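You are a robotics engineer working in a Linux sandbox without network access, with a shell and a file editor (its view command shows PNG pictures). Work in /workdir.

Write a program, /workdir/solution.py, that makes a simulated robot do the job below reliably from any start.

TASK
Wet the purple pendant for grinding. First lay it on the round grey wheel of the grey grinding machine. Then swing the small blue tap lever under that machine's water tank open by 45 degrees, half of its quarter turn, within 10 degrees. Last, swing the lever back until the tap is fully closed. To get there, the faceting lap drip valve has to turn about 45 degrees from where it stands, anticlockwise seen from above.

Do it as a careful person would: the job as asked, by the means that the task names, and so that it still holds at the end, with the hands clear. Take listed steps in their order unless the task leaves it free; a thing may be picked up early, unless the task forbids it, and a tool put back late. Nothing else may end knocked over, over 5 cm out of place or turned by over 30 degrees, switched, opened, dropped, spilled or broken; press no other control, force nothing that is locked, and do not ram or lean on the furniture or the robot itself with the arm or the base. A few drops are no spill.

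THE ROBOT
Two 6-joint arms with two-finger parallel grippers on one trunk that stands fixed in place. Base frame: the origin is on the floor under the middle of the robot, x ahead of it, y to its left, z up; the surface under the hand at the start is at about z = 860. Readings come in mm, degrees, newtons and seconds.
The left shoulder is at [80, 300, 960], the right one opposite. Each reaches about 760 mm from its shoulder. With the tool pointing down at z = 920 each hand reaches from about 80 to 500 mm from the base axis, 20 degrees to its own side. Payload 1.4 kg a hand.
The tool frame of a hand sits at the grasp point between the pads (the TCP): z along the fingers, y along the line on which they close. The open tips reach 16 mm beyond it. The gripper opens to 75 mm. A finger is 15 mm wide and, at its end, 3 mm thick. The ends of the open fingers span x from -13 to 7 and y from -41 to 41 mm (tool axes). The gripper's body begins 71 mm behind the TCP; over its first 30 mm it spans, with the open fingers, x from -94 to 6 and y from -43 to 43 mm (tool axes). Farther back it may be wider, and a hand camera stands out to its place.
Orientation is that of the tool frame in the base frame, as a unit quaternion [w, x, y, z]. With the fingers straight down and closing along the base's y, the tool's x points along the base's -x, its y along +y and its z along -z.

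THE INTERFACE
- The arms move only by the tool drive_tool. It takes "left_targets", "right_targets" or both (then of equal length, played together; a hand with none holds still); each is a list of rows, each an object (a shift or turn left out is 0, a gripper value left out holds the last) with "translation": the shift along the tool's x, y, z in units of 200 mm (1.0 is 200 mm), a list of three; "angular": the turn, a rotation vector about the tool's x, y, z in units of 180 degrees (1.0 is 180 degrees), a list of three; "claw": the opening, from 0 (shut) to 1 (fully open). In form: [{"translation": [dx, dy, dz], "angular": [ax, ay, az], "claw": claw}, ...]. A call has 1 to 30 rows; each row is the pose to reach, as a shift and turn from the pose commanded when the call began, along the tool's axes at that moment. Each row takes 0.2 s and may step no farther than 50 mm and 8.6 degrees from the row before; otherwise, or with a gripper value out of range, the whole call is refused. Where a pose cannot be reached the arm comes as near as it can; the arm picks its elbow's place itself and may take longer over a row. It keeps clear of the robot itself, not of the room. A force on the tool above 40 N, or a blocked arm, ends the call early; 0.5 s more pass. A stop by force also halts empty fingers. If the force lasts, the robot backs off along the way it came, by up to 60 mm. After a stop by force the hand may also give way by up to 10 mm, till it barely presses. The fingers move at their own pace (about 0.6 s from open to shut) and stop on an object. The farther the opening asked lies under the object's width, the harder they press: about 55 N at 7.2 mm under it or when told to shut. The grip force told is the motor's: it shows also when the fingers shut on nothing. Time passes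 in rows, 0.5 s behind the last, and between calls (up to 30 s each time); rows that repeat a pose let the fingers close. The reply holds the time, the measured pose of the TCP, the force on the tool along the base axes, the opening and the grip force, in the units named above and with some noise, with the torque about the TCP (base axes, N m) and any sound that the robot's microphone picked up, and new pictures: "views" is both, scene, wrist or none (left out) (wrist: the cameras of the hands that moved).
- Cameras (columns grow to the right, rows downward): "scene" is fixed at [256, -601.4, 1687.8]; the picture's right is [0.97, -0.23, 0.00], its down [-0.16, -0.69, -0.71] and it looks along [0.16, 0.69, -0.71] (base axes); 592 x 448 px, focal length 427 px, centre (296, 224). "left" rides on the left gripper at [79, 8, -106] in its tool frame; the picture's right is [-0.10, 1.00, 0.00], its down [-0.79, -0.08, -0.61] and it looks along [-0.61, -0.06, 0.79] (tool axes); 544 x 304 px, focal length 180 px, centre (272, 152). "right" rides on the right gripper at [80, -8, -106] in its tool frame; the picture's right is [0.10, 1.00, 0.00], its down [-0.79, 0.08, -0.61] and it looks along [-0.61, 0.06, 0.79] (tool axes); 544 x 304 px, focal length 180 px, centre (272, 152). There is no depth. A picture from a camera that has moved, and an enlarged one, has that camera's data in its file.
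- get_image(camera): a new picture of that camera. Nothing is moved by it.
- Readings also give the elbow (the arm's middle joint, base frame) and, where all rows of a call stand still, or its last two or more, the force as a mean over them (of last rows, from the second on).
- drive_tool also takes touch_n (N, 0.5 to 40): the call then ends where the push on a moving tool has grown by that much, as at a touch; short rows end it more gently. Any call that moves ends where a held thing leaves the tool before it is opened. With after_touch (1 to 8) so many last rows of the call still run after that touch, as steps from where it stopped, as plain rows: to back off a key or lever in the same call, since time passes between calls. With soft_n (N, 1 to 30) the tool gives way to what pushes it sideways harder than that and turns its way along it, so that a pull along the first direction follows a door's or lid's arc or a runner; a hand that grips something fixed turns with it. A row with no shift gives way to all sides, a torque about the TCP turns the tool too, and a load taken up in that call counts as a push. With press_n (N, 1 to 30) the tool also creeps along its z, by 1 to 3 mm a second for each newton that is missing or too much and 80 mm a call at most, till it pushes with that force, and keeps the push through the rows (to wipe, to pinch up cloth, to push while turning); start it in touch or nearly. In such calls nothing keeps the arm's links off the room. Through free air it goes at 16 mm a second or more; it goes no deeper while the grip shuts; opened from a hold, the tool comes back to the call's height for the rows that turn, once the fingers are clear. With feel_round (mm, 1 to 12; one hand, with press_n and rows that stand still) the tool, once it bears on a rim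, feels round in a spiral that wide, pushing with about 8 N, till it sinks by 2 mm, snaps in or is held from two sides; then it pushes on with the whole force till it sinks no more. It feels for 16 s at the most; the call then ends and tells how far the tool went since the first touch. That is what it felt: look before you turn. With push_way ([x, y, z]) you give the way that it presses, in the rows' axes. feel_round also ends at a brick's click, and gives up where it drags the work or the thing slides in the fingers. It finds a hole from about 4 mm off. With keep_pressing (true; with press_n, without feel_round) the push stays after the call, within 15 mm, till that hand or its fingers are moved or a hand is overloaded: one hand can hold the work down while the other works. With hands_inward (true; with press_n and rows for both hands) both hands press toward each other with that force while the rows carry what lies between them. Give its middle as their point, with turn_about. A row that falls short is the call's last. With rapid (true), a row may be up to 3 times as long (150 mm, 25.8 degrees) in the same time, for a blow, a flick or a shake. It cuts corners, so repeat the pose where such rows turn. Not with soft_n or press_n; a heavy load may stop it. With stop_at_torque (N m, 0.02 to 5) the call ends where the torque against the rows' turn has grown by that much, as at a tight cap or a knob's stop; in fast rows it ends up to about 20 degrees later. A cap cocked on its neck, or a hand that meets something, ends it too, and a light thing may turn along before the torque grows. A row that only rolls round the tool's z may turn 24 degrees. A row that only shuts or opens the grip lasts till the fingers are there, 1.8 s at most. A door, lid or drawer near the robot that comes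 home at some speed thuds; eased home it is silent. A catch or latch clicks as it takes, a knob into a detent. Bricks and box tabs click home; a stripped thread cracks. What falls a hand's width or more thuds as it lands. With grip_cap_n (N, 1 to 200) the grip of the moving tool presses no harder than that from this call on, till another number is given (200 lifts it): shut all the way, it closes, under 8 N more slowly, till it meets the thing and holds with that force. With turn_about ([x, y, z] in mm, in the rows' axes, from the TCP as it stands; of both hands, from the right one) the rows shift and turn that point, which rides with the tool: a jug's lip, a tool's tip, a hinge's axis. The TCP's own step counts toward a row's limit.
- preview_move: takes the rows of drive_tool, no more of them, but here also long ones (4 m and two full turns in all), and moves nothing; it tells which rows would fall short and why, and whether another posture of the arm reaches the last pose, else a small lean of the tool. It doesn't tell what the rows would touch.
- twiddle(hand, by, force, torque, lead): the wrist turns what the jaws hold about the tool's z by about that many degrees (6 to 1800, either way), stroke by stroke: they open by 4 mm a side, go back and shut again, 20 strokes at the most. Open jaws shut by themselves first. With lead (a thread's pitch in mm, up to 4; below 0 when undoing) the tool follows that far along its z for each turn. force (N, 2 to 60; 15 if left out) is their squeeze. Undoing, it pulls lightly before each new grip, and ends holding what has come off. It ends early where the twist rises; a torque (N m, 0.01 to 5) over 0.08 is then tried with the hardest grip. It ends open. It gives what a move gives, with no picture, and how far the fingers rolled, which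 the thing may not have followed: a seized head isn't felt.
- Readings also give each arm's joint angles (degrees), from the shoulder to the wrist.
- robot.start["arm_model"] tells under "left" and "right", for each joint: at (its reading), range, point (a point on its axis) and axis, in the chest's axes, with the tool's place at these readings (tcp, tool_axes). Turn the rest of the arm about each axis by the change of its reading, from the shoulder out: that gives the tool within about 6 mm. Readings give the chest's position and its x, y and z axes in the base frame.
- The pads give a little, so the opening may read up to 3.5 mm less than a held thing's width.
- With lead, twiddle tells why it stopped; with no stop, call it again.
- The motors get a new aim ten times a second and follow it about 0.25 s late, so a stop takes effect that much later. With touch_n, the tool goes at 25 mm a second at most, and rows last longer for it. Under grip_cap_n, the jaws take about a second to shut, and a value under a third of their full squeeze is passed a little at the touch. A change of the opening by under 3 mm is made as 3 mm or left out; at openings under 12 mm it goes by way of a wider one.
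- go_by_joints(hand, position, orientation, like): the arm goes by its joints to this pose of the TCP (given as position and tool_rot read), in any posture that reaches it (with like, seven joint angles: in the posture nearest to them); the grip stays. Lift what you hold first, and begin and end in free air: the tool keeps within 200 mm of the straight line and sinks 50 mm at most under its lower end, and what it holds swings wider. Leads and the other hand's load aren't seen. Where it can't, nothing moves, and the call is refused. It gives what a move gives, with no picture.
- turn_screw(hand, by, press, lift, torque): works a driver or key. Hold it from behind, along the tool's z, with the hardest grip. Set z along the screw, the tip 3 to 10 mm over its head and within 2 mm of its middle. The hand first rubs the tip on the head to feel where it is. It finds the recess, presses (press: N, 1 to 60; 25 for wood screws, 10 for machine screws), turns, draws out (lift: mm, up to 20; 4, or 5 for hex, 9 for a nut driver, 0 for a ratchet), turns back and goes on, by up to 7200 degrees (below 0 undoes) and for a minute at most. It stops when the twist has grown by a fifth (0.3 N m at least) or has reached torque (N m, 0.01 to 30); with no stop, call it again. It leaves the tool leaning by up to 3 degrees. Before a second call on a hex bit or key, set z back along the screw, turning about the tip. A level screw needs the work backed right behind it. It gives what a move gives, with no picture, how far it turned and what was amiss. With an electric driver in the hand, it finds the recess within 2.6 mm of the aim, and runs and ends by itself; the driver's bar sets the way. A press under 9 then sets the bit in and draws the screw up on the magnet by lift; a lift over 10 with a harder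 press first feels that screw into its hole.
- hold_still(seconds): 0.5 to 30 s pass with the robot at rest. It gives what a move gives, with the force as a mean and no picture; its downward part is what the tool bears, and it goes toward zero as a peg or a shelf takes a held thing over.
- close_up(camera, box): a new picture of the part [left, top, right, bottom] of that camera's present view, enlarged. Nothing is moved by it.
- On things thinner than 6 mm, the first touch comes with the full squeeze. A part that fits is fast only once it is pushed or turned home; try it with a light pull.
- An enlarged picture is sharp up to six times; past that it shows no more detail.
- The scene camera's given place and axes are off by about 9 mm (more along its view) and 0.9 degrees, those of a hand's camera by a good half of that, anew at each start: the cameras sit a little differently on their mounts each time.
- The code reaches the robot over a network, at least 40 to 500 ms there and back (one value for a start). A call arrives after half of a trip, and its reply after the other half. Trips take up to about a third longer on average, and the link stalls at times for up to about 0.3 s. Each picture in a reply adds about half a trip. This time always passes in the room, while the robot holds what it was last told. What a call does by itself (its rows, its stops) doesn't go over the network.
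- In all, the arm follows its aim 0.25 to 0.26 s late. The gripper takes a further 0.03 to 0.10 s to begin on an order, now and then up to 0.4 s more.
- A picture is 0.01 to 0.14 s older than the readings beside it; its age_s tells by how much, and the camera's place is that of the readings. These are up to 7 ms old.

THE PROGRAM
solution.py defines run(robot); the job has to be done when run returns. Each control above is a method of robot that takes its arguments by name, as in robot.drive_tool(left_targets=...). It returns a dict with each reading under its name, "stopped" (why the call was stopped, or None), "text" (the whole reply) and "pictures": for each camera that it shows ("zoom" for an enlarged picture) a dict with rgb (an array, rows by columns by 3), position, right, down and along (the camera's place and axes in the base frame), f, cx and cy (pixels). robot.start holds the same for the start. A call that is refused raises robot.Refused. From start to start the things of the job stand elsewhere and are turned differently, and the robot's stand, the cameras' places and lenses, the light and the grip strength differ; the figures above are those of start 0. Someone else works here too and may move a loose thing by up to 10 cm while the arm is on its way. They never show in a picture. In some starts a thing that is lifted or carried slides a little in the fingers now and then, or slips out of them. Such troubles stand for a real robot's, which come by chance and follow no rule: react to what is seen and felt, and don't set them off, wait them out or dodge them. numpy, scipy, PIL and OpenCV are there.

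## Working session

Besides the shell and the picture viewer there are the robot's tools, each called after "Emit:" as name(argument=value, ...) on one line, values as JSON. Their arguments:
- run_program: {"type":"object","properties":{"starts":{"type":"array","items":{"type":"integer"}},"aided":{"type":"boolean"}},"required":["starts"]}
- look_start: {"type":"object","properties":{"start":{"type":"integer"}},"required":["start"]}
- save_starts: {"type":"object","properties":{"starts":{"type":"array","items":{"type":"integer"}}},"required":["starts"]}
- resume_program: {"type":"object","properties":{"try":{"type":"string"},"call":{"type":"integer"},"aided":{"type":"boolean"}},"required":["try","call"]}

Start 0 reads:
time_s: 0.0
left_position: [306.3, 300.1, 885.5]
left_tool_rot: [0.003, 0.0, 1.0, -0.004]
left_force: [-0.1, -0.3, -0.3]
left_wrist_torque: [-0.03, 0.03, -0.02]
left_finger_gap: 75.0
left_grip_force: 0.1
left_joint angles: [-0.3, 7.8, 0.0, 118.2, 53.7, 89.5, -0.3]
left_elbow: [116.1, 299.8, 1221.8]
right_position: [397.8, -303.2, 885.0]
right_tool_rot: [0.002, 0.0, 1.0, -0.003]
right_force: [-0.5, -0.2, -0.4]
right_wrist_torque: [0.04, -0.02, -0.02]
right_finger_gap: 75.0
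right_grip_force: 0.0
right_joint angles: [-0.3, 26.7, 0.0, 93.3, 59.8, 90.4, -0.3]
right_elbow: [199.0, -301.0, 1196.0]
chest position: [0.1, 0.0, 960.0]
chest axes: [[1.0, 0.0, 0.0], [0.0, 1.0, 0.0], [0.0, 0.0, 1.0]]
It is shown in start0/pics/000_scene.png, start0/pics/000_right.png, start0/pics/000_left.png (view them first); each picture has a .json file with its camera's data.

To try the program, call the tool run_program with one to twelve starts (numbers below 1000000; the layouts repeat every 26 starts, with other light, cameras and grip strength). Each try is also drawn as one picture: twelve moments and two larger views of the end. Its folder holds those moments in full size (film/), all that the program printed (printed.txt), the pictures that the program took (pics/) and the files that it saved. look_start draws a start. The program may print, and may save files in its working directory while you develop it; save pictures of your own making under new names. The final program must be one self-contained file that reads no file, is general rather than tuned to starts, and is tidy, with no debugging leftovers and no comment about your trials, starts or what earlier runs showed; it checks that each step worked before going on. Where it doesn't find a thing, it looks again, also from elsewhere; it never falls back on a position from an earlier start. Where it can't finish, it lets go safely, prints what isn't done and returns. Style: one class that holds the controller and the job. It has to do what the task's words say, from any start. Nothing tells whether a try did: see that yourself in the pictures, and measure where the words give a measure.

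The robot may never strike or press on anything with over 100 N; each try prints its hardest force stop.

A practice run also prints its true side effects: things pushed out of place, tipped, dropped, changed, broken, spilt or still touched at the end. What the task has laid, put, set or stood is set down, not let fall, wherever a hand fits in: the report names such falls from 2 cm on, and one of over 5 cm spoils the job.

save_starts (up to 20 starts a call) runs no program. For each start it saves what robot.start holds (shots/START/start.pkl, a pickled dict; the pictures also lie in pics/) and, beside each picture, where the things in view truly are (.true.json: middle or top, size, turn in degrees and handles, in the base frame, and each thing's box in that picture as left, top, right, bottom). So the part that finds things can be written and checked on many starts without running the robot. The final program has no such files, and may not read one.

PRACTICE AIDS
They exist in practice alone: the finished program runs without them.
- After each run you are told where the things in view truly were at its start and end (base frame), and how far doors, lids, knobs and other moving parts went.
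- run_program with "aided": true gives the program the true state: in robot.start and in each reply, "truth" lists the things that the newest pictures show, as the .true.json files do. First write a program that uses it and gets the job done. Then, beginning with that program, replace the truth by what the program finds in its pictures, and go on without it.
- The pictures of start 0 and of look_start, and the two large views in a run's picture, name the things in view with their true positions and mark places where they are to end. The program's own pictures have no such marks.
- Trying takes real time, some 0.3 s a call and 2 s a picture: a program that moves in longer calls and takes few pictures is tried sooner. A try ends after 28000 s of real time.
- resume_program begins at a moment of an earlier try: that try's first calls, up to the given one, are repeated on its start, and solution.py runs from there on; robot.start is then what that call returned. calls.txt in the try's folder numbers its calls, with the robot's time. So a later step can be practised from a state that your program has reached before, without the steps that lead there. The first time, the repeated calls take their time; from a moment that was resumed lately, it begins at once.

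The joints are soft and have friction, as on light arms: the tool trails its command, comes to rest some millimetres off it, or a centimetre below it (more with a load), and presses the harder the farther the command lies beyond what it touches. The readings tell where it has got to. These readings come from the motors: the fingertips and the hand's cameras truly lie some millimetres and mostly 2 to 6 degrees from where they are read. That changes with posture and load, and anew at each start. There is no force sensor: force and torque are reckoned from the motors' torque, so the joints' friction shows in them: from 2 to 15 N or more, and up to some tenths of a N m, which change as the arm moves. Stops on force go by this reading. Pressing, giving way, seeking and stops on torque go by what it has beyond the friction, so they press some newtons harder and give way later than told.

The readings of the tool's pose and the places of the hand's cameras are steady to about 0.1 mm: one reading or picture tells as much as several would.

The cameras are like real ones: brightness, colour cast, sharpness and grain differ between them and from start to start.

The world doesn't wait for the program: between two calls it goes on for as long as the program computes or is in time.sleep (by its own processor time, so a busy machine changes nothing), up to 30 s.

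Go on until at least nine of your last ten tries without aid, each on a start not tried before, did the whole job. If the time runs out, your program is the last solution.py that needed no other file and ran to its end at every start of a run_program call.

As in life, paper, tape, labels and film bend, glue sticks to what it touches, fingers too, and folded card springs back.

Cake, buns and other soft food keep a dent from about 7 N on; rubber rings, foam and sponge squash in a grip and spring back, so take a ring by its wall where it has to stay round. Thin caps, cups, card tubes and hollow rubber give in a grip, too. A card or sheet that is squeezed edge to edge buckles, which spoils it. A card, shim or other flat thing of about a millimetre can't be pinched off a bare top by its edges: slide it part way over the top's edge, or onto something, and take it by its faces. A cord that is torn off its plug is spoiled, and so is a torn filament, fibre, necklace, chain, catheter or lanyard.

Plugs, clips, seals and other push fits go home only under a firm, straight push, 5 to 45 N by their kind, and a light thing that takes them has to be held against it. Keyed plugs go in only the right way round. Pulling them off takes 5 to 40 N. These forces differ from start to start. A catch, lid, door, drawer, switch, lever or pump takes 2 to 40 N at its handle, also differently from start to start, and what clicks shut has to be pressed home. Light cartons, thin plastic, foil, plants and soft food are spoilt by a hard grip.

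```bash
cd /workdir; ls -laR . | head -50; cat start0/pics/*.json; nproc; free -g; python3 -c "import cv2, scipy, numpy; print(cv2.__version__, scipy.__version__, numpy.__version__)"
```

```text
.:
total 16
drwxr-xr-x  4 agent agent 4096 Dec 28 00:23 .
drwxr-xr-x 22 root  root  4096 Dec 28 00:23 ..
drwxr-xr-x  2 agent agent 4096 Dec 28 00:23 pics
drwxr-xr-x  3 agent agent 4096 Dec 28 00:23 start0

./pics:
total 8
drwxr-xr-x 2 agent agent 4096 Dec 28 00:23 .
drwxr-xr-x 4 agent agent 4096 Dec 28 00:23 ..

./start0:
total 12
drwxr-xr-x 3 agent agent 4096 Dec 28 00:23 .
drwxr-xr-x 4 agent agent 4096 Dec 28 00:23 ..
drwxr-xr-x 2 agent agent 4096 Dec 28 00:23 pics

./start0/pics:
total 864
drwxr-xr-x 2 agent agent   4096 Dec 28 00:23 .
drwxr-xr-x 3 agent agent   4096 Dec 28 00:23 ..
-rw-r--r-- 1 agent agent    196 Jan  1  1970 000_left.json
-rw-r--r-- 1 agent agent 240631 Jan  1  1970 000_left.png
-rw-r--r-- 1 agent agent    196 Jan  1  1970 000_right.json
-rw-r--r-- 1 agent agent 190627 Jan  1  1970 000_right.png
-rw-r--r-- 1 agent agent    196 Jan  1  1970 000_scene.json
-rw-r--r-- 1 agent agent 429846 Jan  1  1970 000_scene.png
{"position": [226.4, 308.7, 990.7], "right": [0.0959, 0.9953, -0.0069], "down": [0.784, -0.0713, 0.6167], "along": [0.6133, -0.0645, -0.7872], "f": 179.9, "cx": 272.0, "cy": 152.0, "age_s": 0.113}{"position": [316.8, -310.8, 991.7], "right": [-0.0987, 0.9951, -0.006], "down": [0.7844, 0.0814, 0.6149], "along": [0.6124, 0.0559, -0.7886], "f": 179.9, "cx": 272.0, "cy": 152.0, "age_s": 0.131}{"position": [256.0, -601.4, 1687.8], "right": [0.9739, -0.2272, 0.0], "down": [-0.1607, -0.689, -0.7067], "along": [0.1605, 0.6883, -0.7075], "f": 426.9, "cx": 296.0, "cy": 224.0, "age_s": 0.122}2
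               total        used        free      shared  buff/cache   available
Mem:               3           0           3           0           0           3
Swap:              0           0           0
4.12.0 1.16.1 2.3.5
```

View /workdir/start0/pics/000_scene.png

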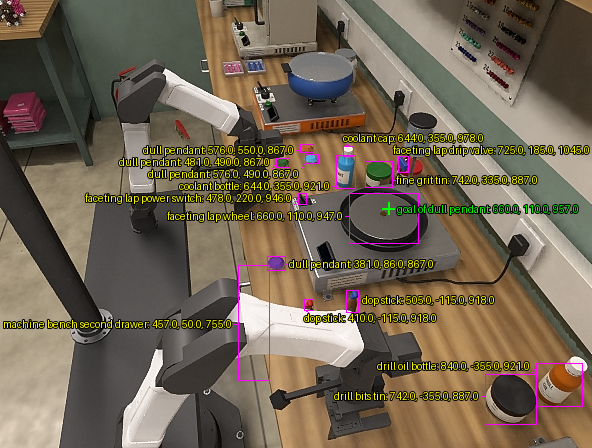

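View /workdir/start0/pics/000_right.png

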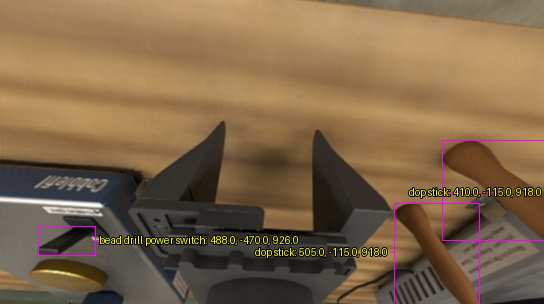

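View /workdir/start0/pics/000_left.png

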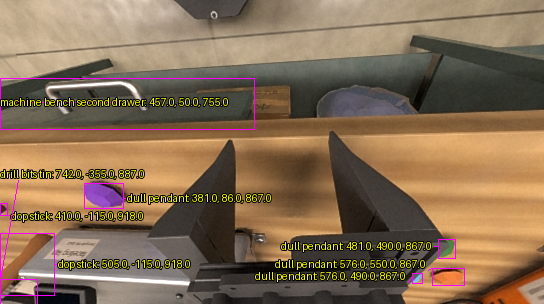

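Emit:
save_starts(starts=[0,1,2,3,4,5,6,7,8,9,10,11,12])

```text
shots/0: start.pkl, pics/000_scene.true.json, pics/000_right.true.json, pics/000_left.true.json
shots/1: start.pkl, pics/000_scene.true.json, pics/000_right.true.json, pics/000_left.true.json
shots/2: start.pkl, pics/000_scene.true.json, pics/000_right.true.json, pics/000_left.true.json
shots/3: start.pkl, pics/000_scene.true.json, pics/000_right.true.json, pics/000_left.true.json
shots/4: start.pkl, pics/000_scene.true.json, pics/000_right.true.json, pics/000_left.true.json
shots/5: start.pkl, pics/000_scene.true.json, pics/000_right.true.json, pics/000_left.true.json
shots/6: start.pkl, pics/000_scene.true.json, pics/000_right.true.json, pics/000_left.true.json
shots/7: start.pkl, pics/000_scene.true.json, pics/000_right.true.json, pics/000_left.true.json
shots/8: start.pkl, pics/000_scene.true.json, pics/000_right.true.json, pics/000_left.true.json
shots/9: start.pkl, pics/000_scene.true.json, pics/000_right.true.json, pics/000_left.true.json
shots/10: start.pkl, pics/000_scene.true.json, pics/000_right.true.json, pics/000_left.true.json
shots/11: start.pkl, pics/000_scene.true.json, pics/000_right.true.json, pics/000_left.true.json
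shots/12: start.pkl, pics/000_scene.true.json, pics/000_right.true.json, pics/000_left.true.json
```

Emit:
look_start(start=1)

```text
time_s: 0.0
left_position: [397.9, 299.8, 884.9]
left_tool_rot: [0.002, 0.005, 1.0, 0.003]
left_force: [-1.1, -0.8, -0.7]
left_wrist_torque: [0.03, -0.01, -0.01]
left_finger_gap: 75.0
left_grip_force: 0.0
left_joint angles: [0.3, 26.7, 0.0, 93.2, 59.8, 90.3, -0.3]
left_elbow: [199.0, 299.1, 1196.3]
right_position: [396.7, -302.5, 884.5]
right_tool_rot: [-0.001, 0.0, 1.0, -0.002]
right_force: [-0.9, -0.5, 0.8]
right_wrist_torque: [-0.01, -0.02, 0.02]
right_finger_gap: 75.0
right_grip_force: 0.0
right_joint angles: [-0.3, 26.8, 0.0, 93.3, 60.0, 90.2, -0.2]
right_elbow: [199.0, -301.0, 1196.0]
chest position: [0.0, 0.2, 959.9]
chest axes: [[1.0, 0.0, 0.0], [0.0, 1.0, 0.0], [0.0, 0.0, 1.0]]
pictures: runs/002_start1/pics/000_scene.png, runs/002_start1/pics/000_right.png, runs/002_start1/pics/000_left.png
```

```bash
cd /workdir; ls -R shots/0 runs; cat shots/0/pics/000_scene.true.json; echo; python3 -c "
import pickle
d=pickle.load(open('shots/0/start.pkl','rb'))
for k,v in d.items():
    if k=='pictures':
        for c,p in v.items(): print(c,{a:(b if a!='rgb' else b.shape) for a,b in p.items()})
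    else: print(k,repr(v))
"
```

```text
runs:
002_start1

runs/002_start1:
pics

runs/002_start1/pics:
000_left.json
000_left.png
000_right.json
000_right.png
000_scene.json
000_scene.png

shots/0:
pics
start.pkl

shots/0/pics:
000_left.json
000_left.png
000_left.true.json
000_right.json
000_right.png
000_right.true.json
000_scene.json
000_scene.png
000_scene.true.json
{"time_s": 0.0, "things": [{"name": "dull pendant", "centre": [381.0, 86.0, 867.0], "size": [40.0, 40.0, 14.0], "yaw": -106.0, "tilt": 0, "foot_top_z": [860.0, 874.0], "box": [267, 256, 285, 270]}, {"name": "faceting lap wheel", "centre": [660.0, 110.0, 947.0], "moves": "turns", "axis": [0.0, 0.0, 1.0], "pivot": [660.0, 110.0, 940.0], "now": 0.0, "shut_open": [0.0, 360.0], "box": [349, 193, 418, 243]}, {"name": "faceting lap drip valve", "centre": [725.0, 185.0, 1045.0], "handles": [[725.0, 185.0, 1048.0]], "moves": "turns", "axis": [0.0, 0.0, 1.0], "pivot": [725.0, 185.0, 1040.0], "now": 0.0, "shut_open": [0.0, 90.0], "box": [398, 156, 408, 172]}, {"name": "dop stick", "centre": [410.0, -115.0, 918.0], "size": [32.0, 32.0, 116.0], "yaw": 90.0, "tilt": 0, "foot_top_z": [860.0, 976.0], "box": [304, 299, 313, 310]}, {"name": "bead drill power switch", "centre": [488.0, -470.0, 926.0], "handles": [[484.0, -470.0, 935.0]], "moves": "turns", "axis": [0.0, 1.0, 0.0], "pivot": [496.0, -470.0, 912.0], "now": -28.0, "shut_open": [-28.0, 28.0]}, {"name": "faceting lap power switch", "centre": [478.0, 220.0, 946.0], "handles": [[474.0, 220.0, 955.0]], "moves": "turns", "axis": [0.0, 1.0, 0.0], "pivot": [486.0, 220.0, 932.0], "now": -28.0, "shut_open": [-28.0, 28.0], "box": [298, 193, 306, 204]}, {"name": "dop stick", "centre": [505.0, -115.0, 918.0], "size": [32.0, 32.0, 116.0], "yaw": 90.0, "tilt": 0, "foot_top_z":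 [860.0, 976.0], "box": [346, 290, 358, 312]}, {"name": "dull pendant", "centre": [481.0, 490.0, 867.0], "size": [40.0, 40.0, 14.0], "yaw": 90.0, "tilt": 0, "foot_top_z": [860.0, 874.0], "box": [276, 158, 289, 167]}, {"name": "machine bench second drawer", "centre": [457.0, 50.0, 755.0], "handles": [[281.0, 50.0, 770.0]], "moves": "slides", "axis": [-1.0, 0.0, 0.0], "now": 0.0, "shut_open": [0.0, 320.0], "box": [238, 265, 269, 380]}, {"name": "dull pendant", "centre": [576.0, 490.0, 867.0], "size": [40.0, 40.0, 14.0], "yaw": 90.0, "tilt": 0, "foot_top_z": [860.0, 874.0], "box": [305, 154, 318, 163]}, {"name": "coolant bottle", "centre": [644.0, 355.0, 921.0], "size": [48.0, 48.0, 123.0], "yaw": -90.0, "tilt": 0, "foot_top_z": [860.0, 983.0], "box": [336, 155, 355, 188]}, {"name": "drill bits tin", "centre": [742.0, -355.0, 887.0], "size": [76.0, 76.0, 55.0], "yaw": -78.0, "tilt": 0, "foot_top_z": [860.0, 915.0], "box": [485, 374, 536, 424]}, {"name": "coolant cap", "centre": [644.0, 355.0, 978.0], "size": [28.0, 28.0, 16.0], "yaw": -90.0, "tilt": 0, "foot_top_z": [970.0, 986.0], "box": [343, 146, 353, 156]}, {"name": "dull pendant", "centre": [576.0, 550.0, 867.0], "size": [40.0, 40.0, 14.0], "yaw": 90.0, "tilt": 0, "foot_top_z": [860.0, 874.0], "box": [300, 144, 313, 152]}, {"name": "fine grit tin", "centre": [742.0, 335.0, 887.0], "size": [76.0, 76.0, 55.0], "yaw": -112.0, "tilt": 0, "foot_top_z": [860.0, 915.0], "box": [365, 161, 392, 187]}, {"name": "drill oil bottle", "centre": [840.0, -355.0, 921.0], "size": [48.0, 48.0, 123.0], "yaw": -97.0, "tilt": 0, "foot_top_z": [860.0, 983.0], "box": [536, 363, 582, 406]}]}
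stopped None
text 'time_s: 0.0\nleft_position: [306.3, 300.1, 885.5]\nleft_tool_rot: [0.003, 0.0, 1.0, -0.004]\nleft_force: [-0.1, -0.3, -0.3]\nleft_wrist_torque: [-0.03, 0.03, -0.02]\nleft_finger_gap: 75.0\nleft_grip_force: 0.1\nleft_joint angles: [-0.3, 7.8, 0.0, 118.2, 53.7, 89.5, -0.3]\nleft_elbow: [116.1, 299.8, 1221.8]\nright_position: [397.8, -303.2, 885.0]\nright_tool_rot: [0.002, 0.0, 1.0, -0.003]\nright_force: [-0.5, -0.2, -0.4]\nright_wrist_torque: [0.04, -0.02, -0.02]\nright_finger_gap: 75.0\nright_grip_force: 0.0\nright_joint angles: [-0.3, 26.7, 0.0, 93.3, 59.8, 90.4, -0.3]\nright_elbow: [199.0, -301.0, 1196.0]\nchest position: [0.1, 0.0, 960.0]\nchest axes: [[1.0, 0.0, 0.0], [0.0, 1.0, 0.0], [0.0, 0.0, 1.0]]'
time_s 0.0
left_position [306.3, 300.1, 885.5]
left_tool_rot [0.003, 0.0, 1.0, -0.004]
left_force [-0.1, -0.3, -0.3]
left_wrist_torque [-0.03, 0.03, -0.02]
left_finger_gap 75.0
left_grip_force 0.1
left_joint angles [-0.3, 7.8, 0.0, 118.2, 53.7, 89.5, -0.3]
left_elbow [116.1, 299.8, 1221.8]
right_position [397.8, -303.2, 885.0]
right_tool_rot [0.002, 0.0, 1.0, -0.003]
right_force [-0.5, -0.2, -0.4]
right_wrist_torque [0.04, -0.02, -0.02]
right_finger_gap 75.0
right_grip_force 0.0
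right_joint angles [-0.3, 26.7, 0.0, 93.3, 59.8, 90.4, -0.3]
right_elbow [199.0, -301.0, 1196.0]
chest position [0.1, 0.0, 960.0]
chest axes [[1.0, 0.0, 0.0], [0.0, 1.0, 0.0], [0.0, 0.0, 1.0]]
scene {'position': array([ 256. , -601.4, 1687.8]), 'right': array([ 0.9739, -0.2272,  0.    ]), 'down': array([-0.1607, -0.689 , -0.7067]), 'along': array([ 0.1605,  0.6883, -0.7075]), 'f': 426.9, 'cx': 296.0, 'cy': 224.0, 'age_s': 0.122, 'rgb': (448, 592, 3)}
right {'position': array([ 316.8, -310.8,  991.7]), 'right': array([-0.0987,  0.9951, -0.006 ]), 'down': array([0.7844, 0.0814, 0.6149]), 'along': array([ 0.6124,  0.0559, -0.7886]), 'f': 179.9, 'cx': 272.0, 'cy': 152.0, 'age_s': 0.131, 'rgb': (304, 544, 3)}
left {'position': array([226.4, 308.7, 990.7]), 'right': array([ 0.0959,  0.9953, -0.0069]), 'down': array([ 0.784 , -0.0713,  0.6167]), 'along': array([ 0.6133, -0.0645, -0.7872]), 'f': 179.9, 'cx': 272.0, 'cy': 152.0, 'age_s': 0.113, 'rgb': (304, 544, 3)}
arm_model {'left': {'at': [-0.29, 7.82, 0.0, 118.23, 53.69, 89.53, -0.27], 'range': [[-148.0, 173.0], [-88.0, 118.0], [0.0, 0.0], [2.0, 175.0], [-88.0, 88.0], [2.0, 178.0], [-118.0, 118.0]], 'point': [[60.0, 300.0, -40.9], [80.0, 300.1, 0.0], [80.0, 300.1, 0.0], [115.9, 300.3, 261.5], [349.3, 301.5, 165.9], [389.2, 301.7, 92.1], [349.8, 301.2, 56.6]], 'axis': [[0.0, 0.0, -1.0], [-0.0051, 1.0, 0.0], [0.0, 0.0, 0.0], [-0.0051, 1.0, 0.0], [-0.0051, 1.0, 0.0], [1.0, 0.0051, 0.0047], [-0.0048, 0.0081, 1.0]], 'slides': [False, False, False, False, False, False, False], 'tcp': [306.4, 300.1, -74.6], 'tool_axes': [[-1.0, -0.0004, -0.0048], [-0.0004, 1.0, -0.0081], [0.0048, -0.0081, -1.0]]}, 'right': {'at': [-0.31, 26.69, 0.0, 93.33, 59.77, 90.36, -0.32], 'range': [[-148.0, 173.0], [-88.0, 118.0], [0.0, 0.0], [2.0, 175.0], [-88.0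, 88.0], [2.0, 178.0], [-118.0, 118.0]], 'point': [[60.0, -300.0, -40.9], [80.0, -300.1, 0.0], [80.0, -300.1, 0.0], [198.6, -300.7, 235.9], [440.7, -302.1, 165.3], [480.5, -302.3, 91.4], [441.1, -302.3, 56.0]], 'axis': [[0.0, 0.0, 1.0], [0.0055, 1.0, 0.0], [0.0, 0.0, 0.0], [0.0055, 1.0, 0.0], [0.0055, 1.0, 0.0], [-1.0, 0.0055, -0.0037], [0.0037, -0.0063, -1.0]], 'slides': [False, False, False, False, False, False, False], 'tcp': [397.6, -303.1, -75.2], 'tool_axes': [[-1.0, -0.0001, -0.0037], [-0.0001, 1.0, -0.0063], [0.0037, -0.0063, -1.0]]}}
```

Emit:
save_starts(starts=[13,14,15,16,17,18,19,20,21,22,23,24,25])

```text
shots/13: start.pkl, pics/000_scene.true.json, pics/000_right.true.json, pics/000_left.true.json
shots/14: start.pkl, pics/000_scene.true.json, pics/000_right.true.json, pics/000_left.true.json
shots/15: start.pkl, pics/000_scene.true.json, pics/000_right.true.json, pics/000_left.true.json
shots/16: start.pkl, pics/000_scene.true.json, pics/000_right.true.json, pics/000_left.true.json
shots/17: start.pkl, pics/000_scene.true.json, pics/000_right.true.json, pics/000_left.true.json
shots/18: start.pkl, pics/000_scene.true.json, pics/000_right.true.json, pics/000_left.true.json
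shots/19: start.pkl, pics/000_scene.true.json, pics/000_right.true.json, pics/000_left.true.json
shots/20: start.pkl, pics/000_scene.true.json, pics/000_right.true.json, pics/000_left.true.json
shots/21: start.pkl, pics/000_scene.true.json, pics/000_right.true.json, pics/000_left.true.json
shots/22: start.pkl, pics/000_scene.true.json, pics/000_right.true.json, pics/000_left.true.json
shots/23: start.pkl, pics/000_scene.true.json, pics/000_right.true.json, pics/000_left.true.json
shots/24: start.pkl, pics/000_scene.true.json, pics/000_right.true.json, pics/000_left.true.json
shots/25: start.pkl, pics/000_scene.true.json, pics/000_right.true.json, pics/000_left.true.json
```

View /workdir/runs/002_start1/pics/000_scene.png

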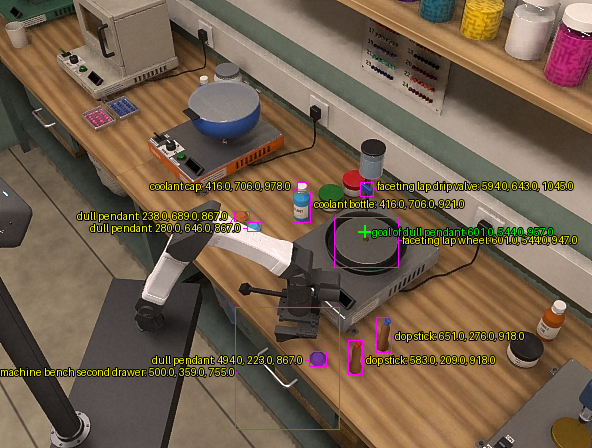

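```bash
cd /workdir; cat > tab.py <<'E'
import json,pickle,numpy as np
for s in range(26):
    d=pickle.load(open(f'shots/{s}/start.pkl','rb'))
    th={}
    for c in ['scene','left','right']:
        for t in json.load(open(f'shots/{s}/pics/000_{c}.true.json'))['things']:
            th[(t['name'],tuple(t['centre']))]=t
    sc=d['pictures']['scene']
    print(s,'cam',sc['position'],sc['along'],sc['f'],sc['rgb'].shape,'L',d['left_position'],'R',d['right_position'])
    for (n,c),t in th.items():
        if 'pendant' in n or 'faceting' in n:
            print('    ',n,c,t.get('yaw'),t.get('size'),t.get('axis'),t.get('pivot'),t.get('handles'),t.get('now'),t.get('shut_open'))
E
python3 tab.py
python3 -c "
from PIL import Image
for k in range(5):
    im=Image.new('RGB',(592*3,448*2))
    for i in range(6):
        s=k*6+i
        if s<26: im.paste(Image.open(f'shots/{s}/pics/000_scene.png'),(592*(i%3),448*(i//3)))
    im.save(f'm{k}.png')
"
```

```text
0 cam [ 256.  -601.4 1687.8] [ 0.1605  0.6883 -0.7075] 426.9 (448, 592, 3) L [306.3, 300.1, 885.5] R [397.8, -303.2, 885.0]
     dull pendant (381.0, 86.0, 867.0) -106.0 [40.0, 40.0, 14.0] None None None None None
     faceting lap wheel (660.0, 110.0, 947.0) None None [0.0, 0.0, 1.0] [660.0, 110.0, 940.0] None 0.0 [0.0, 360.0]
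     faceting lap drip valve (725.0, 185.0, 1045.0) None None [0.0, 0.0, 1.0] [725.0, 185.0, 1040.0] [[725.0, 185.0, 1048.0]] 0.0 [0.0, 90.0]
     faceting lap power switch (478.0, 220.0, 946.0) None None [0.0, 1.0, 0.0] [486.0, 220.0, 932.0] [[474.0, 220.0, 955.0]] -28.0 [-28.0, 28.0]
     dull pendant (481.0, 490.0, 867.0) 90.0 [40.0, 40.0, 14.0] None None None None None
     dull pendant (576.0, 490.0, 867.0) 90.0 [40.0, 40.0, 14.0] None None None None None
     dull pendant (576.0, 550.0, 867.0) 90.0 [40.0, 40.0, 14.0] None None None None None
1 cam [ 511.1 -582.4 2181.3] [-0.056   0.6793 -0.7317] 615.4 (448, 592, 3) L [397.9, 299.8, 884.9] R [396.7, -302.5, 884.5]
     dull pendant (494.0, 223.0, 867.0) -107.0 [40.0, 40.0, 14.0] None None None None None
     faceting lap wheel (601.0, 544.0, 947.0) None None [0.0, 0.0, 1.0] [601.0, 544.0, 940.0] None 0.0 [0.0, 360.0]
     faceting lap drip valve (594.0, 643.0, 1045.0) None None [0.0, 0.0, 1.0] [594.0, 643.0, 1040.0] [[594.0, 643.0, 1048.0]] 0.0 [0.0, 90.0]
     dull pendant (280.0, 646.0, 867.0) 135.0 [40.0, 40.0, 14.0] None None None None None
     dull pendant (238.0, 689.0, 867.0) 135.0 [40.0, 40.0, 14.0] None None None None None
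2 cam [ 274.5  579.2 1679.6] [ 0.1918 -0.6184 -0.7621] 504.7 (448, 592, 3) L [396.1, 302.7, 885.0] R [399.3, -302.9, 885.2]
     dull pendant (362.0, -18.0, 867.0) -41.0 [40.0, 40.0, 14.0] None None None None None
     faceting lap wheel (660.0, 10.0, 947.0) None None [0.0, 0.0, 1.0] [660.0, 10.0, 940.0] None 0.0 [0.0, 360.0]
     faceting lap drip valve (725.0, 85.0, 1045.0) None None [0.0, 0.0, 1.0] [725.0, 85.0, 1040.0] [[725.0, 85.0, 1048.0]] 0.0 [0.0, 90.0]
     dull pendant (410.0, 313.0, 867.0) 90.0 [40.0, 40.0, 14.0] None None None None None
     dull pendant (505.0, 313.0, 867.0) 90.0 [40.0, 40.0, 14.0] None None None None None
     dull pendant (505.0, 373.0, 867.0) 90.0 [40.0, 40.0, 14.0] None None None None None
     faceting lap power switch (478.0, 120.0, 946.0) None None [0.0, 1.0, 0.0] [486.0, 120.0, 932.0] [[474.0, 120.0, 955.0]] -28.0 [-28.0, 28.0]
     faceting lap cord (800.0, -168.0, 883.0) None None None None None None None
3 cam [  87.1 -723.7 1960.6] [ 0.2825  0.604  -0.7452] 615.4 (448, 592, 3) L [307.2, 299.5, 886.4] R [397.0, -299.1, 885.4]
     dull pendant (416.0, -24.0, 867.0) -67.0 [40.0, 40.0, 14.0] None None None None None
     faceting lap wheel (660.0, 10.0, 947.0) None None [0.0, 0.0, 1.0] [660.0, 10.0, 940.0] None 0.0 [0.0, 360.0]
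     faceting lap drip valve (725.0, 85.0, 1045.0) None None [0.0, 0.0, 1.0] [725.0, 85.0, 1040.0] [[725.0, 85.0, 1048.0]] 0.0 [0.0, 90.0]
     dull pendant (410.0, 356.0, 867.0) 90.0 [40.0, 40.0, 14.0] None None None None None
     dull pendant (505.0, 356.0, 867.0) 90.0 [40.0, 40.0, 14.0] None None None None None
     dull pendant (505.0, 416.0, 867.0) 90.0 [40.0, 40.0, 14.0] None None None None None
     faceting lap power switch (478.0, 120.0, 946.0) None None [0.0, 1.0, 0.0] [486.0, 120.0, 932.0] [[474.0, 120.0, 955.0]] -28.0 [-28.0, 28.0]
     faceting lap cord (800.0, -168.0, 883.0) None None None None None None None
4 cam [ -15.5  275.4 1810.1] [ 0.5519 -0.2366 -0.7997] 562.0 (448, 592, 3) L [306.5, 302.3, 885.5] R [307.2, -302.0, 884.1]
     dull pendant (415.0, 227.0, 867.0) -106.0 [40.0, 40.0, 14.0] None None None None None
     faceting lap wheel (660.0, 210.0, 947.0) None None [0.0, 0.0, 1.0] [660.0, 210.0, 940.0] None 0.0 [0.0, 360.0]
     faceting lap drip valve (725.0, 285.0, 1045.0) None None [0.0, 0.0, 1.0] [725.0, 285.0, 1040.0] [[725.0, 285.0, 1048.0]] 0.0 [0.0, 90.0]
     dull pendant (476.0, 590.0, 867.0) 90.0 [40.0, 40.0, 14.0] None None None None None
     dull pendant (571.0, 590.0, 867.0) 90.0 [40.0, 40.0, 14.0] None None None None None
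     dull pendant (571.0, 650.0, 867.0) 90.0 [40.0, 40.0, 14.0] None None None None None
5 cam [ 230.3  603.6 1663.9] [ 0.2152 -0.6389 -0.7385] 484.5 (448, 592, 3) L [308.6, 300.0, 886.7] R [398.3, -300.3, 885.6]
     dull pendant (332.0, -158.0, 867.0) 128.0 [40.0, 40.0, 14.0] None None None None None
     faceting lap wheel (660.0, 10.0, 947.0) None None [0.0, 0.0, 1.0] [660.0, 10.0, 940.0] None 0.0 [0.0, 360.0]
     faceting lap drip valve (725.0, 85.0, 1045.0) None None [0.0, 0.0, 1.0] [725.0, 85.0, 1040.0] [[725.0, 85.0, 1048.0]] 0.0 [0.0, 90.0]
     dull pendant (410.0, 271.0, 867.0) 90.0 [40.0, 40.0, 14.0] None None None None None
     dull pendant (505.0, 271.0, 867.0) 90.0 [40.0, 40.0, 14.0] None None None None None
     dull pendant (505.0, 331.0, 867.0) 90.0 [40.0, 40.0, 14.0] None None None None None
     faceting lap power switch (478.0, 120.0, 946.0) None None [0.0, 1.0, 0.0] [486.0, 120.0, 932.0] [[474.0, 120.0, 955.0]] -28.0 [-28.0, 28.0]
     faceting lap cord (800.0, -168.0, 883.0) None None None None None None None
6 cam [ 203.8  491.7 1750.7] [ 0.3101 -0.4525 -0.8361] 517.9 (448, 592, 3) L [307.6, 299.8, 886.0] R [398.1, -297.6, 885.3]
     dull pendant (400.0, 122.0, 867.0) -109.0 [40.0, 40.0, 14.0] None None None None None
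     faceting lap wheel (660.0, 110.0, 947.0) None None [0.0, 0.0, 1.0] [660.0, 110.0, 940.0] None 0.0 [0.0, 360.0]
     faceting lap drip valve (725.0, 185.0, 1045.0) None None [0.0, 0.0, 1.0] [725.0, 185.0, 1040.0] [[725.0, 185.0, 1048.0]] 0.0 [0.0, 90.0]
     faceting lap power switch (478.0, 220.0, 946.0) None None [0.0, 1.0, 0.0] [486.0, 220.0, 932.0] [[474.0, 220.0, 955.0]] -28.0 [-28.0, 28.0]
     dull pendant (410.0, 527.0, 867.0) 90.0 [40.0, 40.0, 14.0] None None None None None
     dull pendant (505.0, 527.0, 867.0) 90.0 [40.0, 40.0, 14.0] None None None None None
     dull pendant (505.0, 587.0, 867.0) 90.0 [40.0, 40.0, 14.0] None None None None None
7 cam [ -95.4  942.1 1675.3] [ 0.4466 -0.7239 -0.5258] 615.4 (448, 592, 3) L [308.4, 301.1, 893.9] R [401.6, -300.2, 890.4]
     dull pendant (349.0, 153.0, 867.0) 43.0 [40.0, 40.0, 14.0] None None None None None
     faceting lap wheel (660.0, 110.0, 947.0) None None [0.0, 0.0, 1.0] [660.0, 110.0, 940.0] None 0.0 [0.0, 360.0]
     faceting lap drip valve (725.0, 185.0, 1045.0) None None [0.0, 0.0, 1.0] [725.0, 185.0, 1040.0] [[725.0, 185.0, 1048.0]] 0.0 [0.0, 90.0]
     dull pendant (410.0, 384.0, 867.0) 90.0 [40.0, 40.0, 14.0] None None None None None
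     dull pendant (505.0, 384.0, 867.0) 90.0 [40.0, 40.0, 14.0] None None None None None
     dull pendant (505.0, 444.0, 867.0) 90.0 [40.0, 40.0, 14.0] None None None None None
8 cam [ 133.4  831.  1881.2] [ 0.2584 -0.6462 -0.7181] 615.4 (448, 592, 3) L [306.7, 302.2, 886.0] R [393.9, -302.7, 885.5]
     dull pendant (410.0, -14.0, 867.0) 122.0 [40.0, 40.0, 14.0] None None None None None
     faceting lap wheel (660.0, 10.0, 947.0) None None [0.0, 0.0, 1.0] [660.0, 10.0, 940.0] None 0.0 [0.0, 360.0]
     faceting lap drip valve (725.0, 85.0, 1045.0) None None [0.0, 0.0, 1.0] [725.0, 85.0, 1040.0] [[725.0, 85.0, 1048.0]] 0.0 [0.0, 90.0]
     dull pendant (410.0, 338.0, 867.0) 90.0 [40.0, 40.0, 14.0] None None None None None
     dull pendant (505.0, 338.0, 867.0) 90.0 [40.0, 40.0, 14.0] None None None None None
     dull pendant (505.0, 398.0, 867.0) 90.0 [40.0, 40.0, 14.0] None None None None None
     faceting lap power switch (478.0, 120.0, 946.0) None None [0.0, 1.0, 0.0] [486.0, 120.0, 932.0] [[474.0, 120.0, 955.0]] -28.0 [-28.0, 28.0]
     faceting lap cord (800.0, -168.0, 883.0) None None None None None None None
9 cam [ -40.2  904.1 1788.5] [ 0.3871 -0.6812 -0.6214] 615.4 (448, 592, 3) L [305.3, 302.4, 885.1] R [397.0, -299.7, 884.5]
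     dull pendant (336.0, 115.0, 867.0) -74.0 [40.0, 40.0, 14.0] None None None None None
     faceting lap wheel (660.0, 110.0, 947.0) None None [0.0, 0.0, 1.0] [660.0, 110.0, 940.0] None 0.0 [0.0, 360.0]
     faceting lap drip valve (725.0, 185.0, 1045.0) None None [0.0, 0.0, 1.0] [725.0, 185.0, 1040.0] [[725.0, 185.0, 1048.0]] 0.0 [0.0, 90.0]
     dull pendant (410.0, 351.0, 867.0) 90.0 [40.0, 40.0, 14.0] None None None None None
     dull pendant (505.0, 351.0, 867.0) 90.0 [40.0, 40.0, 14.0] None None None None None
     dull pendant (505.0, 411.0, 867.0) 90.0 [40.0, 40.0, 14.0] None None None None None
10 cam [ 224.1  526.5 1730.8] [ 0.2208 -0.5605 -0.7982] 524.1 (448, 592, 3) L [397.2, 297.3, 885.6] R [393.7, -299.5, 885.4]
     dull pendant (336.0, -204.0, 867.0) 48.0 [40.0, 40.0, 14.0] None None None None None
     faceting lap wheel (660.0, 10.0, 947.0) None None [0.0, 0.0, 1.0] [660.0, 10.0, 940.0] None 0.0 [0.0, 360.0]
     faceting lap drip valve (725.0, 85.0, 1045.0) None None [0.0, 0.0, 1.0] [725.0, 85.0, 1040.0] [[725.0, 85.0, 1048.0]] 0.0 [0.0, 90.0]
     dull pendant (410.0, 229.0, 867.0) 90.0 [40.0, 40.0, 14.0] None None None None None
     dull pendant (505.0, 289.0, 867.0) 90.0 [40.0, 40.0, 14.0] None None None None None
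     dull pendant (505.0, 229.0, 867.0) 90.0 [40.0, 40.0, 14.0] None None None None None
     faceting lap power switch (478.0, 120.0, 946.0) None None [0.0, 1.0, 0.0] [486.0, 120.0, 932.0] [[474.0, 120.0, 955.0]] -28.0 [-28.0, 28.0]
     faceting lap cord (800.0, -168.0, 883.0) None None None None None None None
11 cam [ 395.8 -727.3 1565.9] [ 0.0311  0.9012 -0.4323] 615.4 (448, 592, 3) L [306.3, 297.7, 886.3] R [397.3, -300.1, 885.6]
     dull pendant (357.0, 211.0, 867.0) 4.0 [40.0, 40.0, 14.0] None None None None None
     faceting lap wheel (660.0, 110.0, 947.0) None None [0.0, 0.0, 1.0] [660.0, 110.0, 940.0] None 0.0 [0.0, 360.0]
     faceting lap drip valve (725.0, 185.0, 1045.0) None None [0.0, 0.0, 1.0] [725.0, 185.0, 1040.0] [[725.0, 185.0, 1048.0]] 0.0 [0.0, 90.0]
     dull pendant (410.0, 406.0, 867.0) 90.0 [40.0, 40.0, 14.0] None None None None None
     faceting lap power switch (478.0, 220.0, 946.0) None None [0.0, 1.0, 0.0] [486.0, 220.0, 932.0] [[474.0, 220.0, 955.0]] -28.0 [-28.0, 28.0]
     dull pendant (505.0, 406.0, 867.0) 90.0 [40.0, 40.0, 14.0] None None None None None
     dull pendant (505.0, 466.0, 867.0) 90.0 [40.0, 40.0, 14.0] None None None None None
12 cam [1067.  -271.7 1754.2] [-0.555   0.5742 -0.6019] 615.4 (448, 592, 3) L [400.5, 299.8, 888.3] R [397.4, -302.9, 884.7]
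     dull pendant (453.0, 250.0, 867.0) -68.0 [40.0, 40.0, 14.0] None None None None None
     faceting lap wheel (672.0, 474.0, 947.0) None None [0.0, 0.0, 1.0] [672.0, 474.0, 940.0] None 0.0 [0.0, 360.0]
     faceting lap drip valve (665.0, 573.0, 1045.0) None None [0.0, 0.0, 1.0] [665.0, 573.0, 1040.0] [[665.0, 573.0, 1048.0]] 0.0 [0.0, 90.0]
     faceting lap power switch (466.0, 423.0, 946.0) None None [-0.71, 0.71, 0.0] [471.0, 429.0, 932.0] [[462.0, 420.0, 955.0]] -28.0 [-28.0, 28.0]
     dull pendant (317.0, 475.0, 867.0) 135.0 [40.0, 40.0, 14.0] None None None None None
     dull pendant (384.0, 542.0, 867.0) 135.0 [40.0, 40.0, 14.0] None None None None None
     dull pendant (342.0, 585.0, 867.0) 135.0 [40.0, 40.0, 14.0] None None None None None
13 cam [ 163.8  951.1 1854.1] [ 0.3547 -0.5881 -0.7269] 615.4 (448, 592, 3) L [187.8, 626.2, 891.0] R [397.9, -302.2, 884.6]
     dull pendant (484.0, 293.0, 867.0) -171.0 [40.0, 40.0, 14.0] None None None None None
     faceting lap wheel (672.0, 474.0, 947.0) None None [0.0, 0.0, 1.0] [672.0, 474.0, 940.0] None 0.0 [0.0, 360.0]
     faceting lap drip valve (665.0, 573.0, 1045.0) None None [0.0, 0.0, 1.0] [665.0, 573.0, 1040.0] [[665.0, 573.0, 1048.0]] 0.0 [0.0, 90.0]
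     dull pendant (297.0, 629.0, 867.0) 135.0 [40.0, 40.0, 14.0] None None None None None
     dull pendant (339.0, 587.0, 867.0) 135.0 [40.0, 40.0, 14.0] None None None None None
     faceting lap power switch (466.0, 423.0, 946.0) None None [-0.71, 0.71, 0.0] [471.0, 429.0, 932.0] [[462.0, 420.0, 955.0]] -27.9 [-28.0, 28.0]
14 cam [ 236.4 -477.2 1762.2] [ 0.204   0.5791 -0.7893] 413.3 (448, 592, 3) L [306.1, 302.4, 885.9] R [395.1, -299.5, 885.7]
     dull pendant (414.0, 58.0, 867.0) 166.0 [40.0, 40.0, 14.0] None None None None None
     faceting lap wheel (660.0, 110.0, 947.0) None None [0.0, 0.0, 1.0] [660.0, 110.0, 940.0] None 0.0 [0.0, 360.0]
     faceting lap drip valve (725.0, 185.0, 1045.0) None None [0.0, 0.0, 1.0] [725.0, 185.0, 1040.0] [[725.0, 185.0, 1048.0]] 0.0 [0.0, 90.0]
     dull pendant (410.0, 298.0, 867.0) 90.0 [40.0, 40.0, 14.0] None None None None None
     dull pendant (505.0, 298.0, 867.0) 90.0 [40.0, 40.0, 14.0] None None None None None
     faceting lap power switch (478.0, 220.0, 946.0) None None [0.0, 1.0, 0.0] [486.0, 220.0, 932.0] [[474.0, 220.0, 955.0]] -28.0 [-28.0, 28.0]
     dull pendant (505.0, 358.0, 867.0) 90.0 [40.0, 40.0, 14.0] None None None None None
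15 cam [ 500.7 -651.1 1634.4] [-0.0503  0.8525 -0.5203] 615.4 (448, 592, 3) L [242.6, 600.8, 887.7] R [396.8, -298.8, 884.8]
     dull pendant (362.0, 289.0, 867.0) -83.0 [40.0, 40.0, 14.0] None None None None None
     faceting lap wheel (660.0, 110.0, 947.0) None None [0.0, 0.0, 1.0] [660.0, 110.0, 940.0] None 0.0 [0.0, 360.0]
     faceting lap drip valve (725.0, 185.0, 1045.0) None None [0.0, 0.0, 1.0] [725.0, 185.0, 1040.0] [[725.0, 185.0, 1048.0]] 0.0 [0.0, 90.0]
     dull pendant (410.0, 538.0, 867.0) 90.0 [40.0, 40.0, 14.0] None None None None None
     dull pendant (505.0, 598.0, 867.0) 90.0 [40.0, 40.0, 14.0] None None None None None
     dull pendant (505.0, 538.0, 867.0) 90.0 [40.0, 40.0, 14.0] None None None None None
     faceting lap power switch (478.0, 220.0, 946.0) None None [0.0, 1.0, 0.0] [486.0, 220.0, 932.0] [[474.0, 220.0, 955.0]] -28.0 [-28.0, 28.0]
16 cam [ 140.2 -461.4 1729.1] [ 0.2884  0.5725 -0.7675] 435.6 (448, 592, 3) L [397.5, 303.4, 886.2] R [398.0, -298.9, 885.3]
     dull pendant (363.0, 121.0, 867.0) -34.0 [40.0, 40.0, 14.0] None None None None None
     faceting lap wheel (660.0, 10.0, 947.0) None None [0.0, 0.0, 1.0] [660.0, 10.0, 940.0] None 0.0 [0.0, 360.0]
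     faceting lap drip valve (725.0, 85.0, 1045.0) None None [0.0, 0.0, 1.0] [725.0, 85.0, 1040.0] [[725.0, 85.0, 1048.0]] 0.0 [0.0, 90.0]
     dull pendant (410.0, 418.0, 867.0) 90.0 [40.0, 40.0, 14.0] None None None None None
     dull pendant (505.0, 418.0, 867.0) 90.0 [40.0, 40.0, 14.0] None None None None None
     dull pendant (505.0, 478.0, 867.0) 90.0 [40.0, 40.0, 14.0] None None None None None
     faceting lap power switch (478.0, 120.0, 946.0) None None [0.0, 1.0, 0.0] [486.0, 120.0, 932.0] [[474.0, 120.0, 955.0]] -28.0 [-28.0, 28.0]
     faceting lap cord (800.0, -168.0, 883.0) None None None None None None None
17 cam [-183.   850.8 1713.4] [ 0.5272 -0.6429 -0.5556] 615.4 (448, 592, 3) L [306.3, 299.9, 885.8] R [398.1, -297.0, 885.1]
     dull pendant (364.0, 154.0, 867.0) 51.0 [40.0, 40.0, 14.0] None None None None None
     faceting lap wheel (660.0, 110.0, 947.0) None None [0.0, 0.0, 1.0] [660.0, 110.0, 940.0] None 0.0 [0.0, 360.0]
     faceting lap drip valve (725.0, 185.0, 1045.0) None None [0.0, 0.0, 1.0] [725.0, 185.0, 1040.0] [[725.0, 185.0, 1048.0]] 0.0 [0.0, 90.0]
     dull pendant (410.0, 426.0, 867.0) 90.0 [40.0, 40.0, 14.0] None None None None None
     dull pendant (505.0, 426.0, 867.0) 90.0 [40.0, 40.0, 14.0] None None None None None
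     dull pendant (505.0, 486.0, 867.0) 90.0 [40.0, 40.0, 14.0] None None None None None
18 cam [ 740.2  438.6 1800.9] [-0.2712 -0.3792 -0.8847] 615.4 (448, 592, 3) L [397.2, 302.5, 886.1] R [397.3, -301.1, 885.4]
     dull pendant (378.0, 187.0, 867.0) -86.0 [40.0, 40.0, 14.0] None None None None None
     faceting lap wheel (710.0, 110.0, 947.0) None None [0.0, 0.0, 1.0] [710.0, 110.0, 940.0] None 0.0 [0.0, 360.0]
     faceting lap drip valve (775.0, 185.0, 1045.0) None None [0.0, 0.0, 1.0] [775.0, 185.0, 1040.0] [[775.0, 185.0, 1048.0]] 0.0 [0.0, 90.0]
     faceting lap power switch (528.0, 220.0, 946.0) None None [0.0, 1.0, 0.0] [536.0, 220.0, 932.0] [[524.0, 220.0, 955.0]] -28.0 [-28.0, 28.0]
     dull pendant (497.0, 490.0, 867.0) 90.0 [40.0, 40.0, 14.0] None None None None None
     dull pendant (592.0, 490.0, 867.0) 90.0 [40.0, 40.0, 14.0] None None None None None
     dull pendant (592.0, 550.0, 867.0) 90.0 [40.0, 40.0, 14.0] None None None None None
19 cam [ 262.5 -436.5 1766.8] [ 0.2111  0.519  -0.8283] 438.8 (448, 592, 3) L [396.9, 297.6, 885.9] R [398.4, -297.2, 885.1]
     dull pendant (403.0, -149.0, 867.0) -114.0 [40.0, 40.0, 14.0] None None None None None
     faceting lap wheel (660.0, 10.0, 947.0) None None [0.0, 0.0, 1.0] [660.0, 10.0, 940.0] None 0.0 [0.0, 360.0]
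     faceting lap drip valve (725.0, 85.0, 1045.0) None None [0.0, 0.0, 1.0] [725.0, 85.0, 1040.0] [[725.0, 85.0, 1048.0]] 0.0 [0.0, 90.0]
     dull pendant (410.0, 224.0, 867.0) 90.0 [40.0, 40.0, 14.0] None None None None None
     dull pendant (505.0, 284.0, 867.0) 90.0 [40.0, 40.0, 14.0] None None None None None
     dull pendant (505.0, 224.0, 867.0) 90.0 [40.0, 40.0, 14.0] None None None None None
     faceting lap power switch (478.0, 120.0, 946.0) None None [0.0, 1.0, 0.0] [486.0, 120.0, 932.0] [[474.0, 120.0, 955.0]] -28.0 [-28.0, 28.0]
     faceting lap cord (800.0, -168.0, 883.0) None None None None None None None
20 cam [ 486.7 -625.7 1717.9] [-0.0577  0.7871 -0.6142] 615.4 (448, 592, 3) L [303.3, 299.8, 890.7] R [399.8, -303.1, 885.7]
     dull pendant (383.0, 77.0, 867.0) -120.0 [40.0, 40.0, 14.0] None None None None None
     faceting lap wheel (660.0, 160.0, 947.0) None None [0.0, 0.0, 1.0] [660.0, 160.0, 940.0] None 0.0 [0.0, 360.0]
     faceting lap drip valve (725.0, 235.0, 1045.0) None None [0.0, 0.0, 1.0] [725.0, 235.0, 1040.0] [[725.0, 235.0, 1048.0]] 0.0 [0.0, 90.0]
     dull pendant (410.0, 372.0, 867.0) 90.0 [40.0, 40.0, 14.0] None None None None None
     faceting lap power switch (478.0, 270.0, 946.0) None None [0.0, 1.0, 0.0] [486.0, 270.0, 932.0] [[474.0, 270.0, 955.0]] -28.0 [-28.0, 28.0]
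     dull pendant (505.0, 372.0, 867.0) 90.0 [40.0, 40.0, 14.0] None None None None None
     dull pendant (505.0, 432.0, 867.0) 90.0 [40.0, 40.0, 14.0] None None None None None
21 cam [ 217.8 -639.2 1642.5] [ 0.1976  0.7345 -0.6492] 426.9 (448, 592, 3) L [305.4, 300.5, 885.3] R [394.0, -297.7, 884.6]
     dull pendant (405.0, 137.0, 867.0) -118.0 [40.0, 40.0, 14.0] None None None None None
     faceting lap wheel (660.0, 160.0, 947.0) None None [0.0, 0.0, 1.0] [660.0, 160.0, 940.0] None 0.0 [0.0, 360.0]
     faceting lap drip valve (725.0, 235.0, 1045.0) None None [0.0, 0.0, 1.0] [725.0, 235.0, 1040.0] [[725.0, 235.0, 1048.0]] 0.0 [0.0, 90.0]
     faceting lap power switch (478.0, 270.0, 946.0) None None [0.0, 1.0, 0.0] [486.0, 270.0, 932.0] [[474.0, 270.0, 955.0]] -28.0 [-28.0, 28.0]
     dull pendant (410.0, 590.0, 867.0) 90.0 [40.0, 40.0, 14.0] None None None None None
     dull pendant (505.0, 590.0, 867.0) 90.0 [40.0, 40.0, 14.0] None None None None None
     dull pendant (505.0, 650.0, 867.0) 90.0 [40.0, 40.0, 14.0] None None None None None
22 cam [  87.8  520.1 1650.7] [ 0.4367 -0.5269 -0.7292] 468.0 (448, 592, 3) L [307.9, 300.4, 886.3] R [397.7, -299.9, 885.5]
     dull pendant (428.0, -18.0, 867.0) 98.0 [40.0, 40.0, 14.0] None None None None None
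     faceting lap wheel (660.0, 110.0, 947.0) None None [0.0, 0.0, 1.0] [660.0, 110.0, 940.0] None 0.0 [0.0, 360.0]
     faceting lap drip valve (725.0, 185.0, 1045.0) None None [0.0, 0.0, 1.0] [725.0, 185.0, 1040.0] [[725.0, 185.0, 1048.0]] 0.0 [0.0, 90.0]
     dull pendant (410.0, 323.0, 867.0) 90.0 [40.0, 40.0, 14.0] None None None None None
     dull pendant (505.0, 323.0, 867.0) 90.0 [40.0, 40.0, 14.0] None None None None None
     dull pendant (505.0, 383.0, 867.0) 90.0 [40.0, 40.0, 14.0] None None None None None
23 cam [ 475.   561.2 1748.7] [ 0.0242 -0.6104 -0.7917] 572.7 (448, 592, 3) L [303.8, 299.6, 889.0] R [399.7, -299.2, 885.5]
     dull pendant (376.0, -58.0, 867.0) 91.0 [40.0, 40.0, 14.0] None None None None None
     faceting lap wheel (660.0, 110.0, 947.0) None None [0.0, 0.0, 1.0] [660.0, 110.0, 940.0] None 0.0 [0.0, 360.0]
     faceting lap drip valve (725.0, 185.0, 1045.0) None None [0.0, 0.0, 1.0] [725.0, 185.0, 1040.0] [[725.0, 185.0, 1048.0]] 0.0 [0.0, 90.0]
     dull pendant (410.0, 420.0, 867.0) 90.0 [40.0, 40.0, 14.0] None None None None None
     faceting lap power switch (478.0, 220.0, 946.0) None None [0.0, 1.0, 0.0] [486.0, 220.0, 932.0] [[474.0, 220.0, 955.0]] -28.0 [-28.0, 28.0]
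     dull pendant (505.0, 480.0, 867.0) 90.0 [40.0, 40.0, 14.0] None None None None None
24 cam [ 210.1  495.3 1754.9] [ 0.3289 -0.5201 -0.7883] 593.4 (448, 592, 3) L [305.6, 302.0, 886.3] R [397.8, -299.5, 885.8]
     dull pendant (393.0, 106.0, 867.0) 172.0 [40.0, 40.0, 14.0] None None None None None
     faceting lap wheel (660.0, 110.0, 947.0) None None [0.0, 0.0, 1.0] [660.0, 110.0, 940.0] None 0.0 [0.0, 360.0]
     faceting lap drip valve (725.0, 185.0, 1045.0) None None [0.0, 0.0, 1.0] [725.0, 185.0, 1040.0] [[725.0, 185.0, 1048.0]] 0.0 [0.0, 90.0]
     faceting lap power switch (478.0, 220.0, 946.0) None None [0.0, 1.0, 0.0] [486.0, 220.0, 932.0] [[474.0, 220.0, 955.0]] -28.0 [-28.0, 28.0]
     dull pendant (410.0, 527.0, 867.0) 90.0 [40.0, 40.0, 14.0] None None None None None
     dull pendant (505.0, 527.0, 867.0) 90.0 [40.0, 40.0, 14.0] None None None None None
     dull pendant (505.0, 587.0, 867.0) 90.0 [40.0, 40.0, 14.0] None None None None None
25 cam [1086.3 -160.8 1794.9] [-0.5673  0.4908 -0.6613] 615.4 (448, 592, 3) L [398.2, 300.4, 885.7] R [393.9, -300.5, 884.6]
     dull pendant (482.0, 257.0, 867.0) -70.0 [40.0, 40.0, 14.0] None None None None None
     faceting lap wheel (672.0, 474.0, 947.0) None None [0.0, 0.0, 1.0] [672.0, 474.0, 940.0] None 0.0 [0.0, 360.0]
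     faceting lap drip valve (665.0, 573.0, 1045.0) None None [0.0, 0.0, 1.0] [665.0, 573.0, 1040.0] [[665.0, 573.0, 1048.0]] 0.0 [0.0, 90.0]
     faceting lap power switch (466.0, 423.0, 946.0) None None [-0.71, 0.71, 0.0] [471.0, 429.0, 932.0] [[462.0, 420.0, 955.0]] -28.0 [-28.0, 28.0]
     dull pendant (335.0, 457.0, 867.0) 135.0 [40.0, 40.0, 14.0] None None None None None
     dull pendant (402.0, 524.0, 867.0) 135.0 [40.0, 40.0, 14.0] None None None None None
     dull pendant (360.0, 566.0, 867.0) 135.0 [40.0, 40.0, 14.0] None None None None None
```

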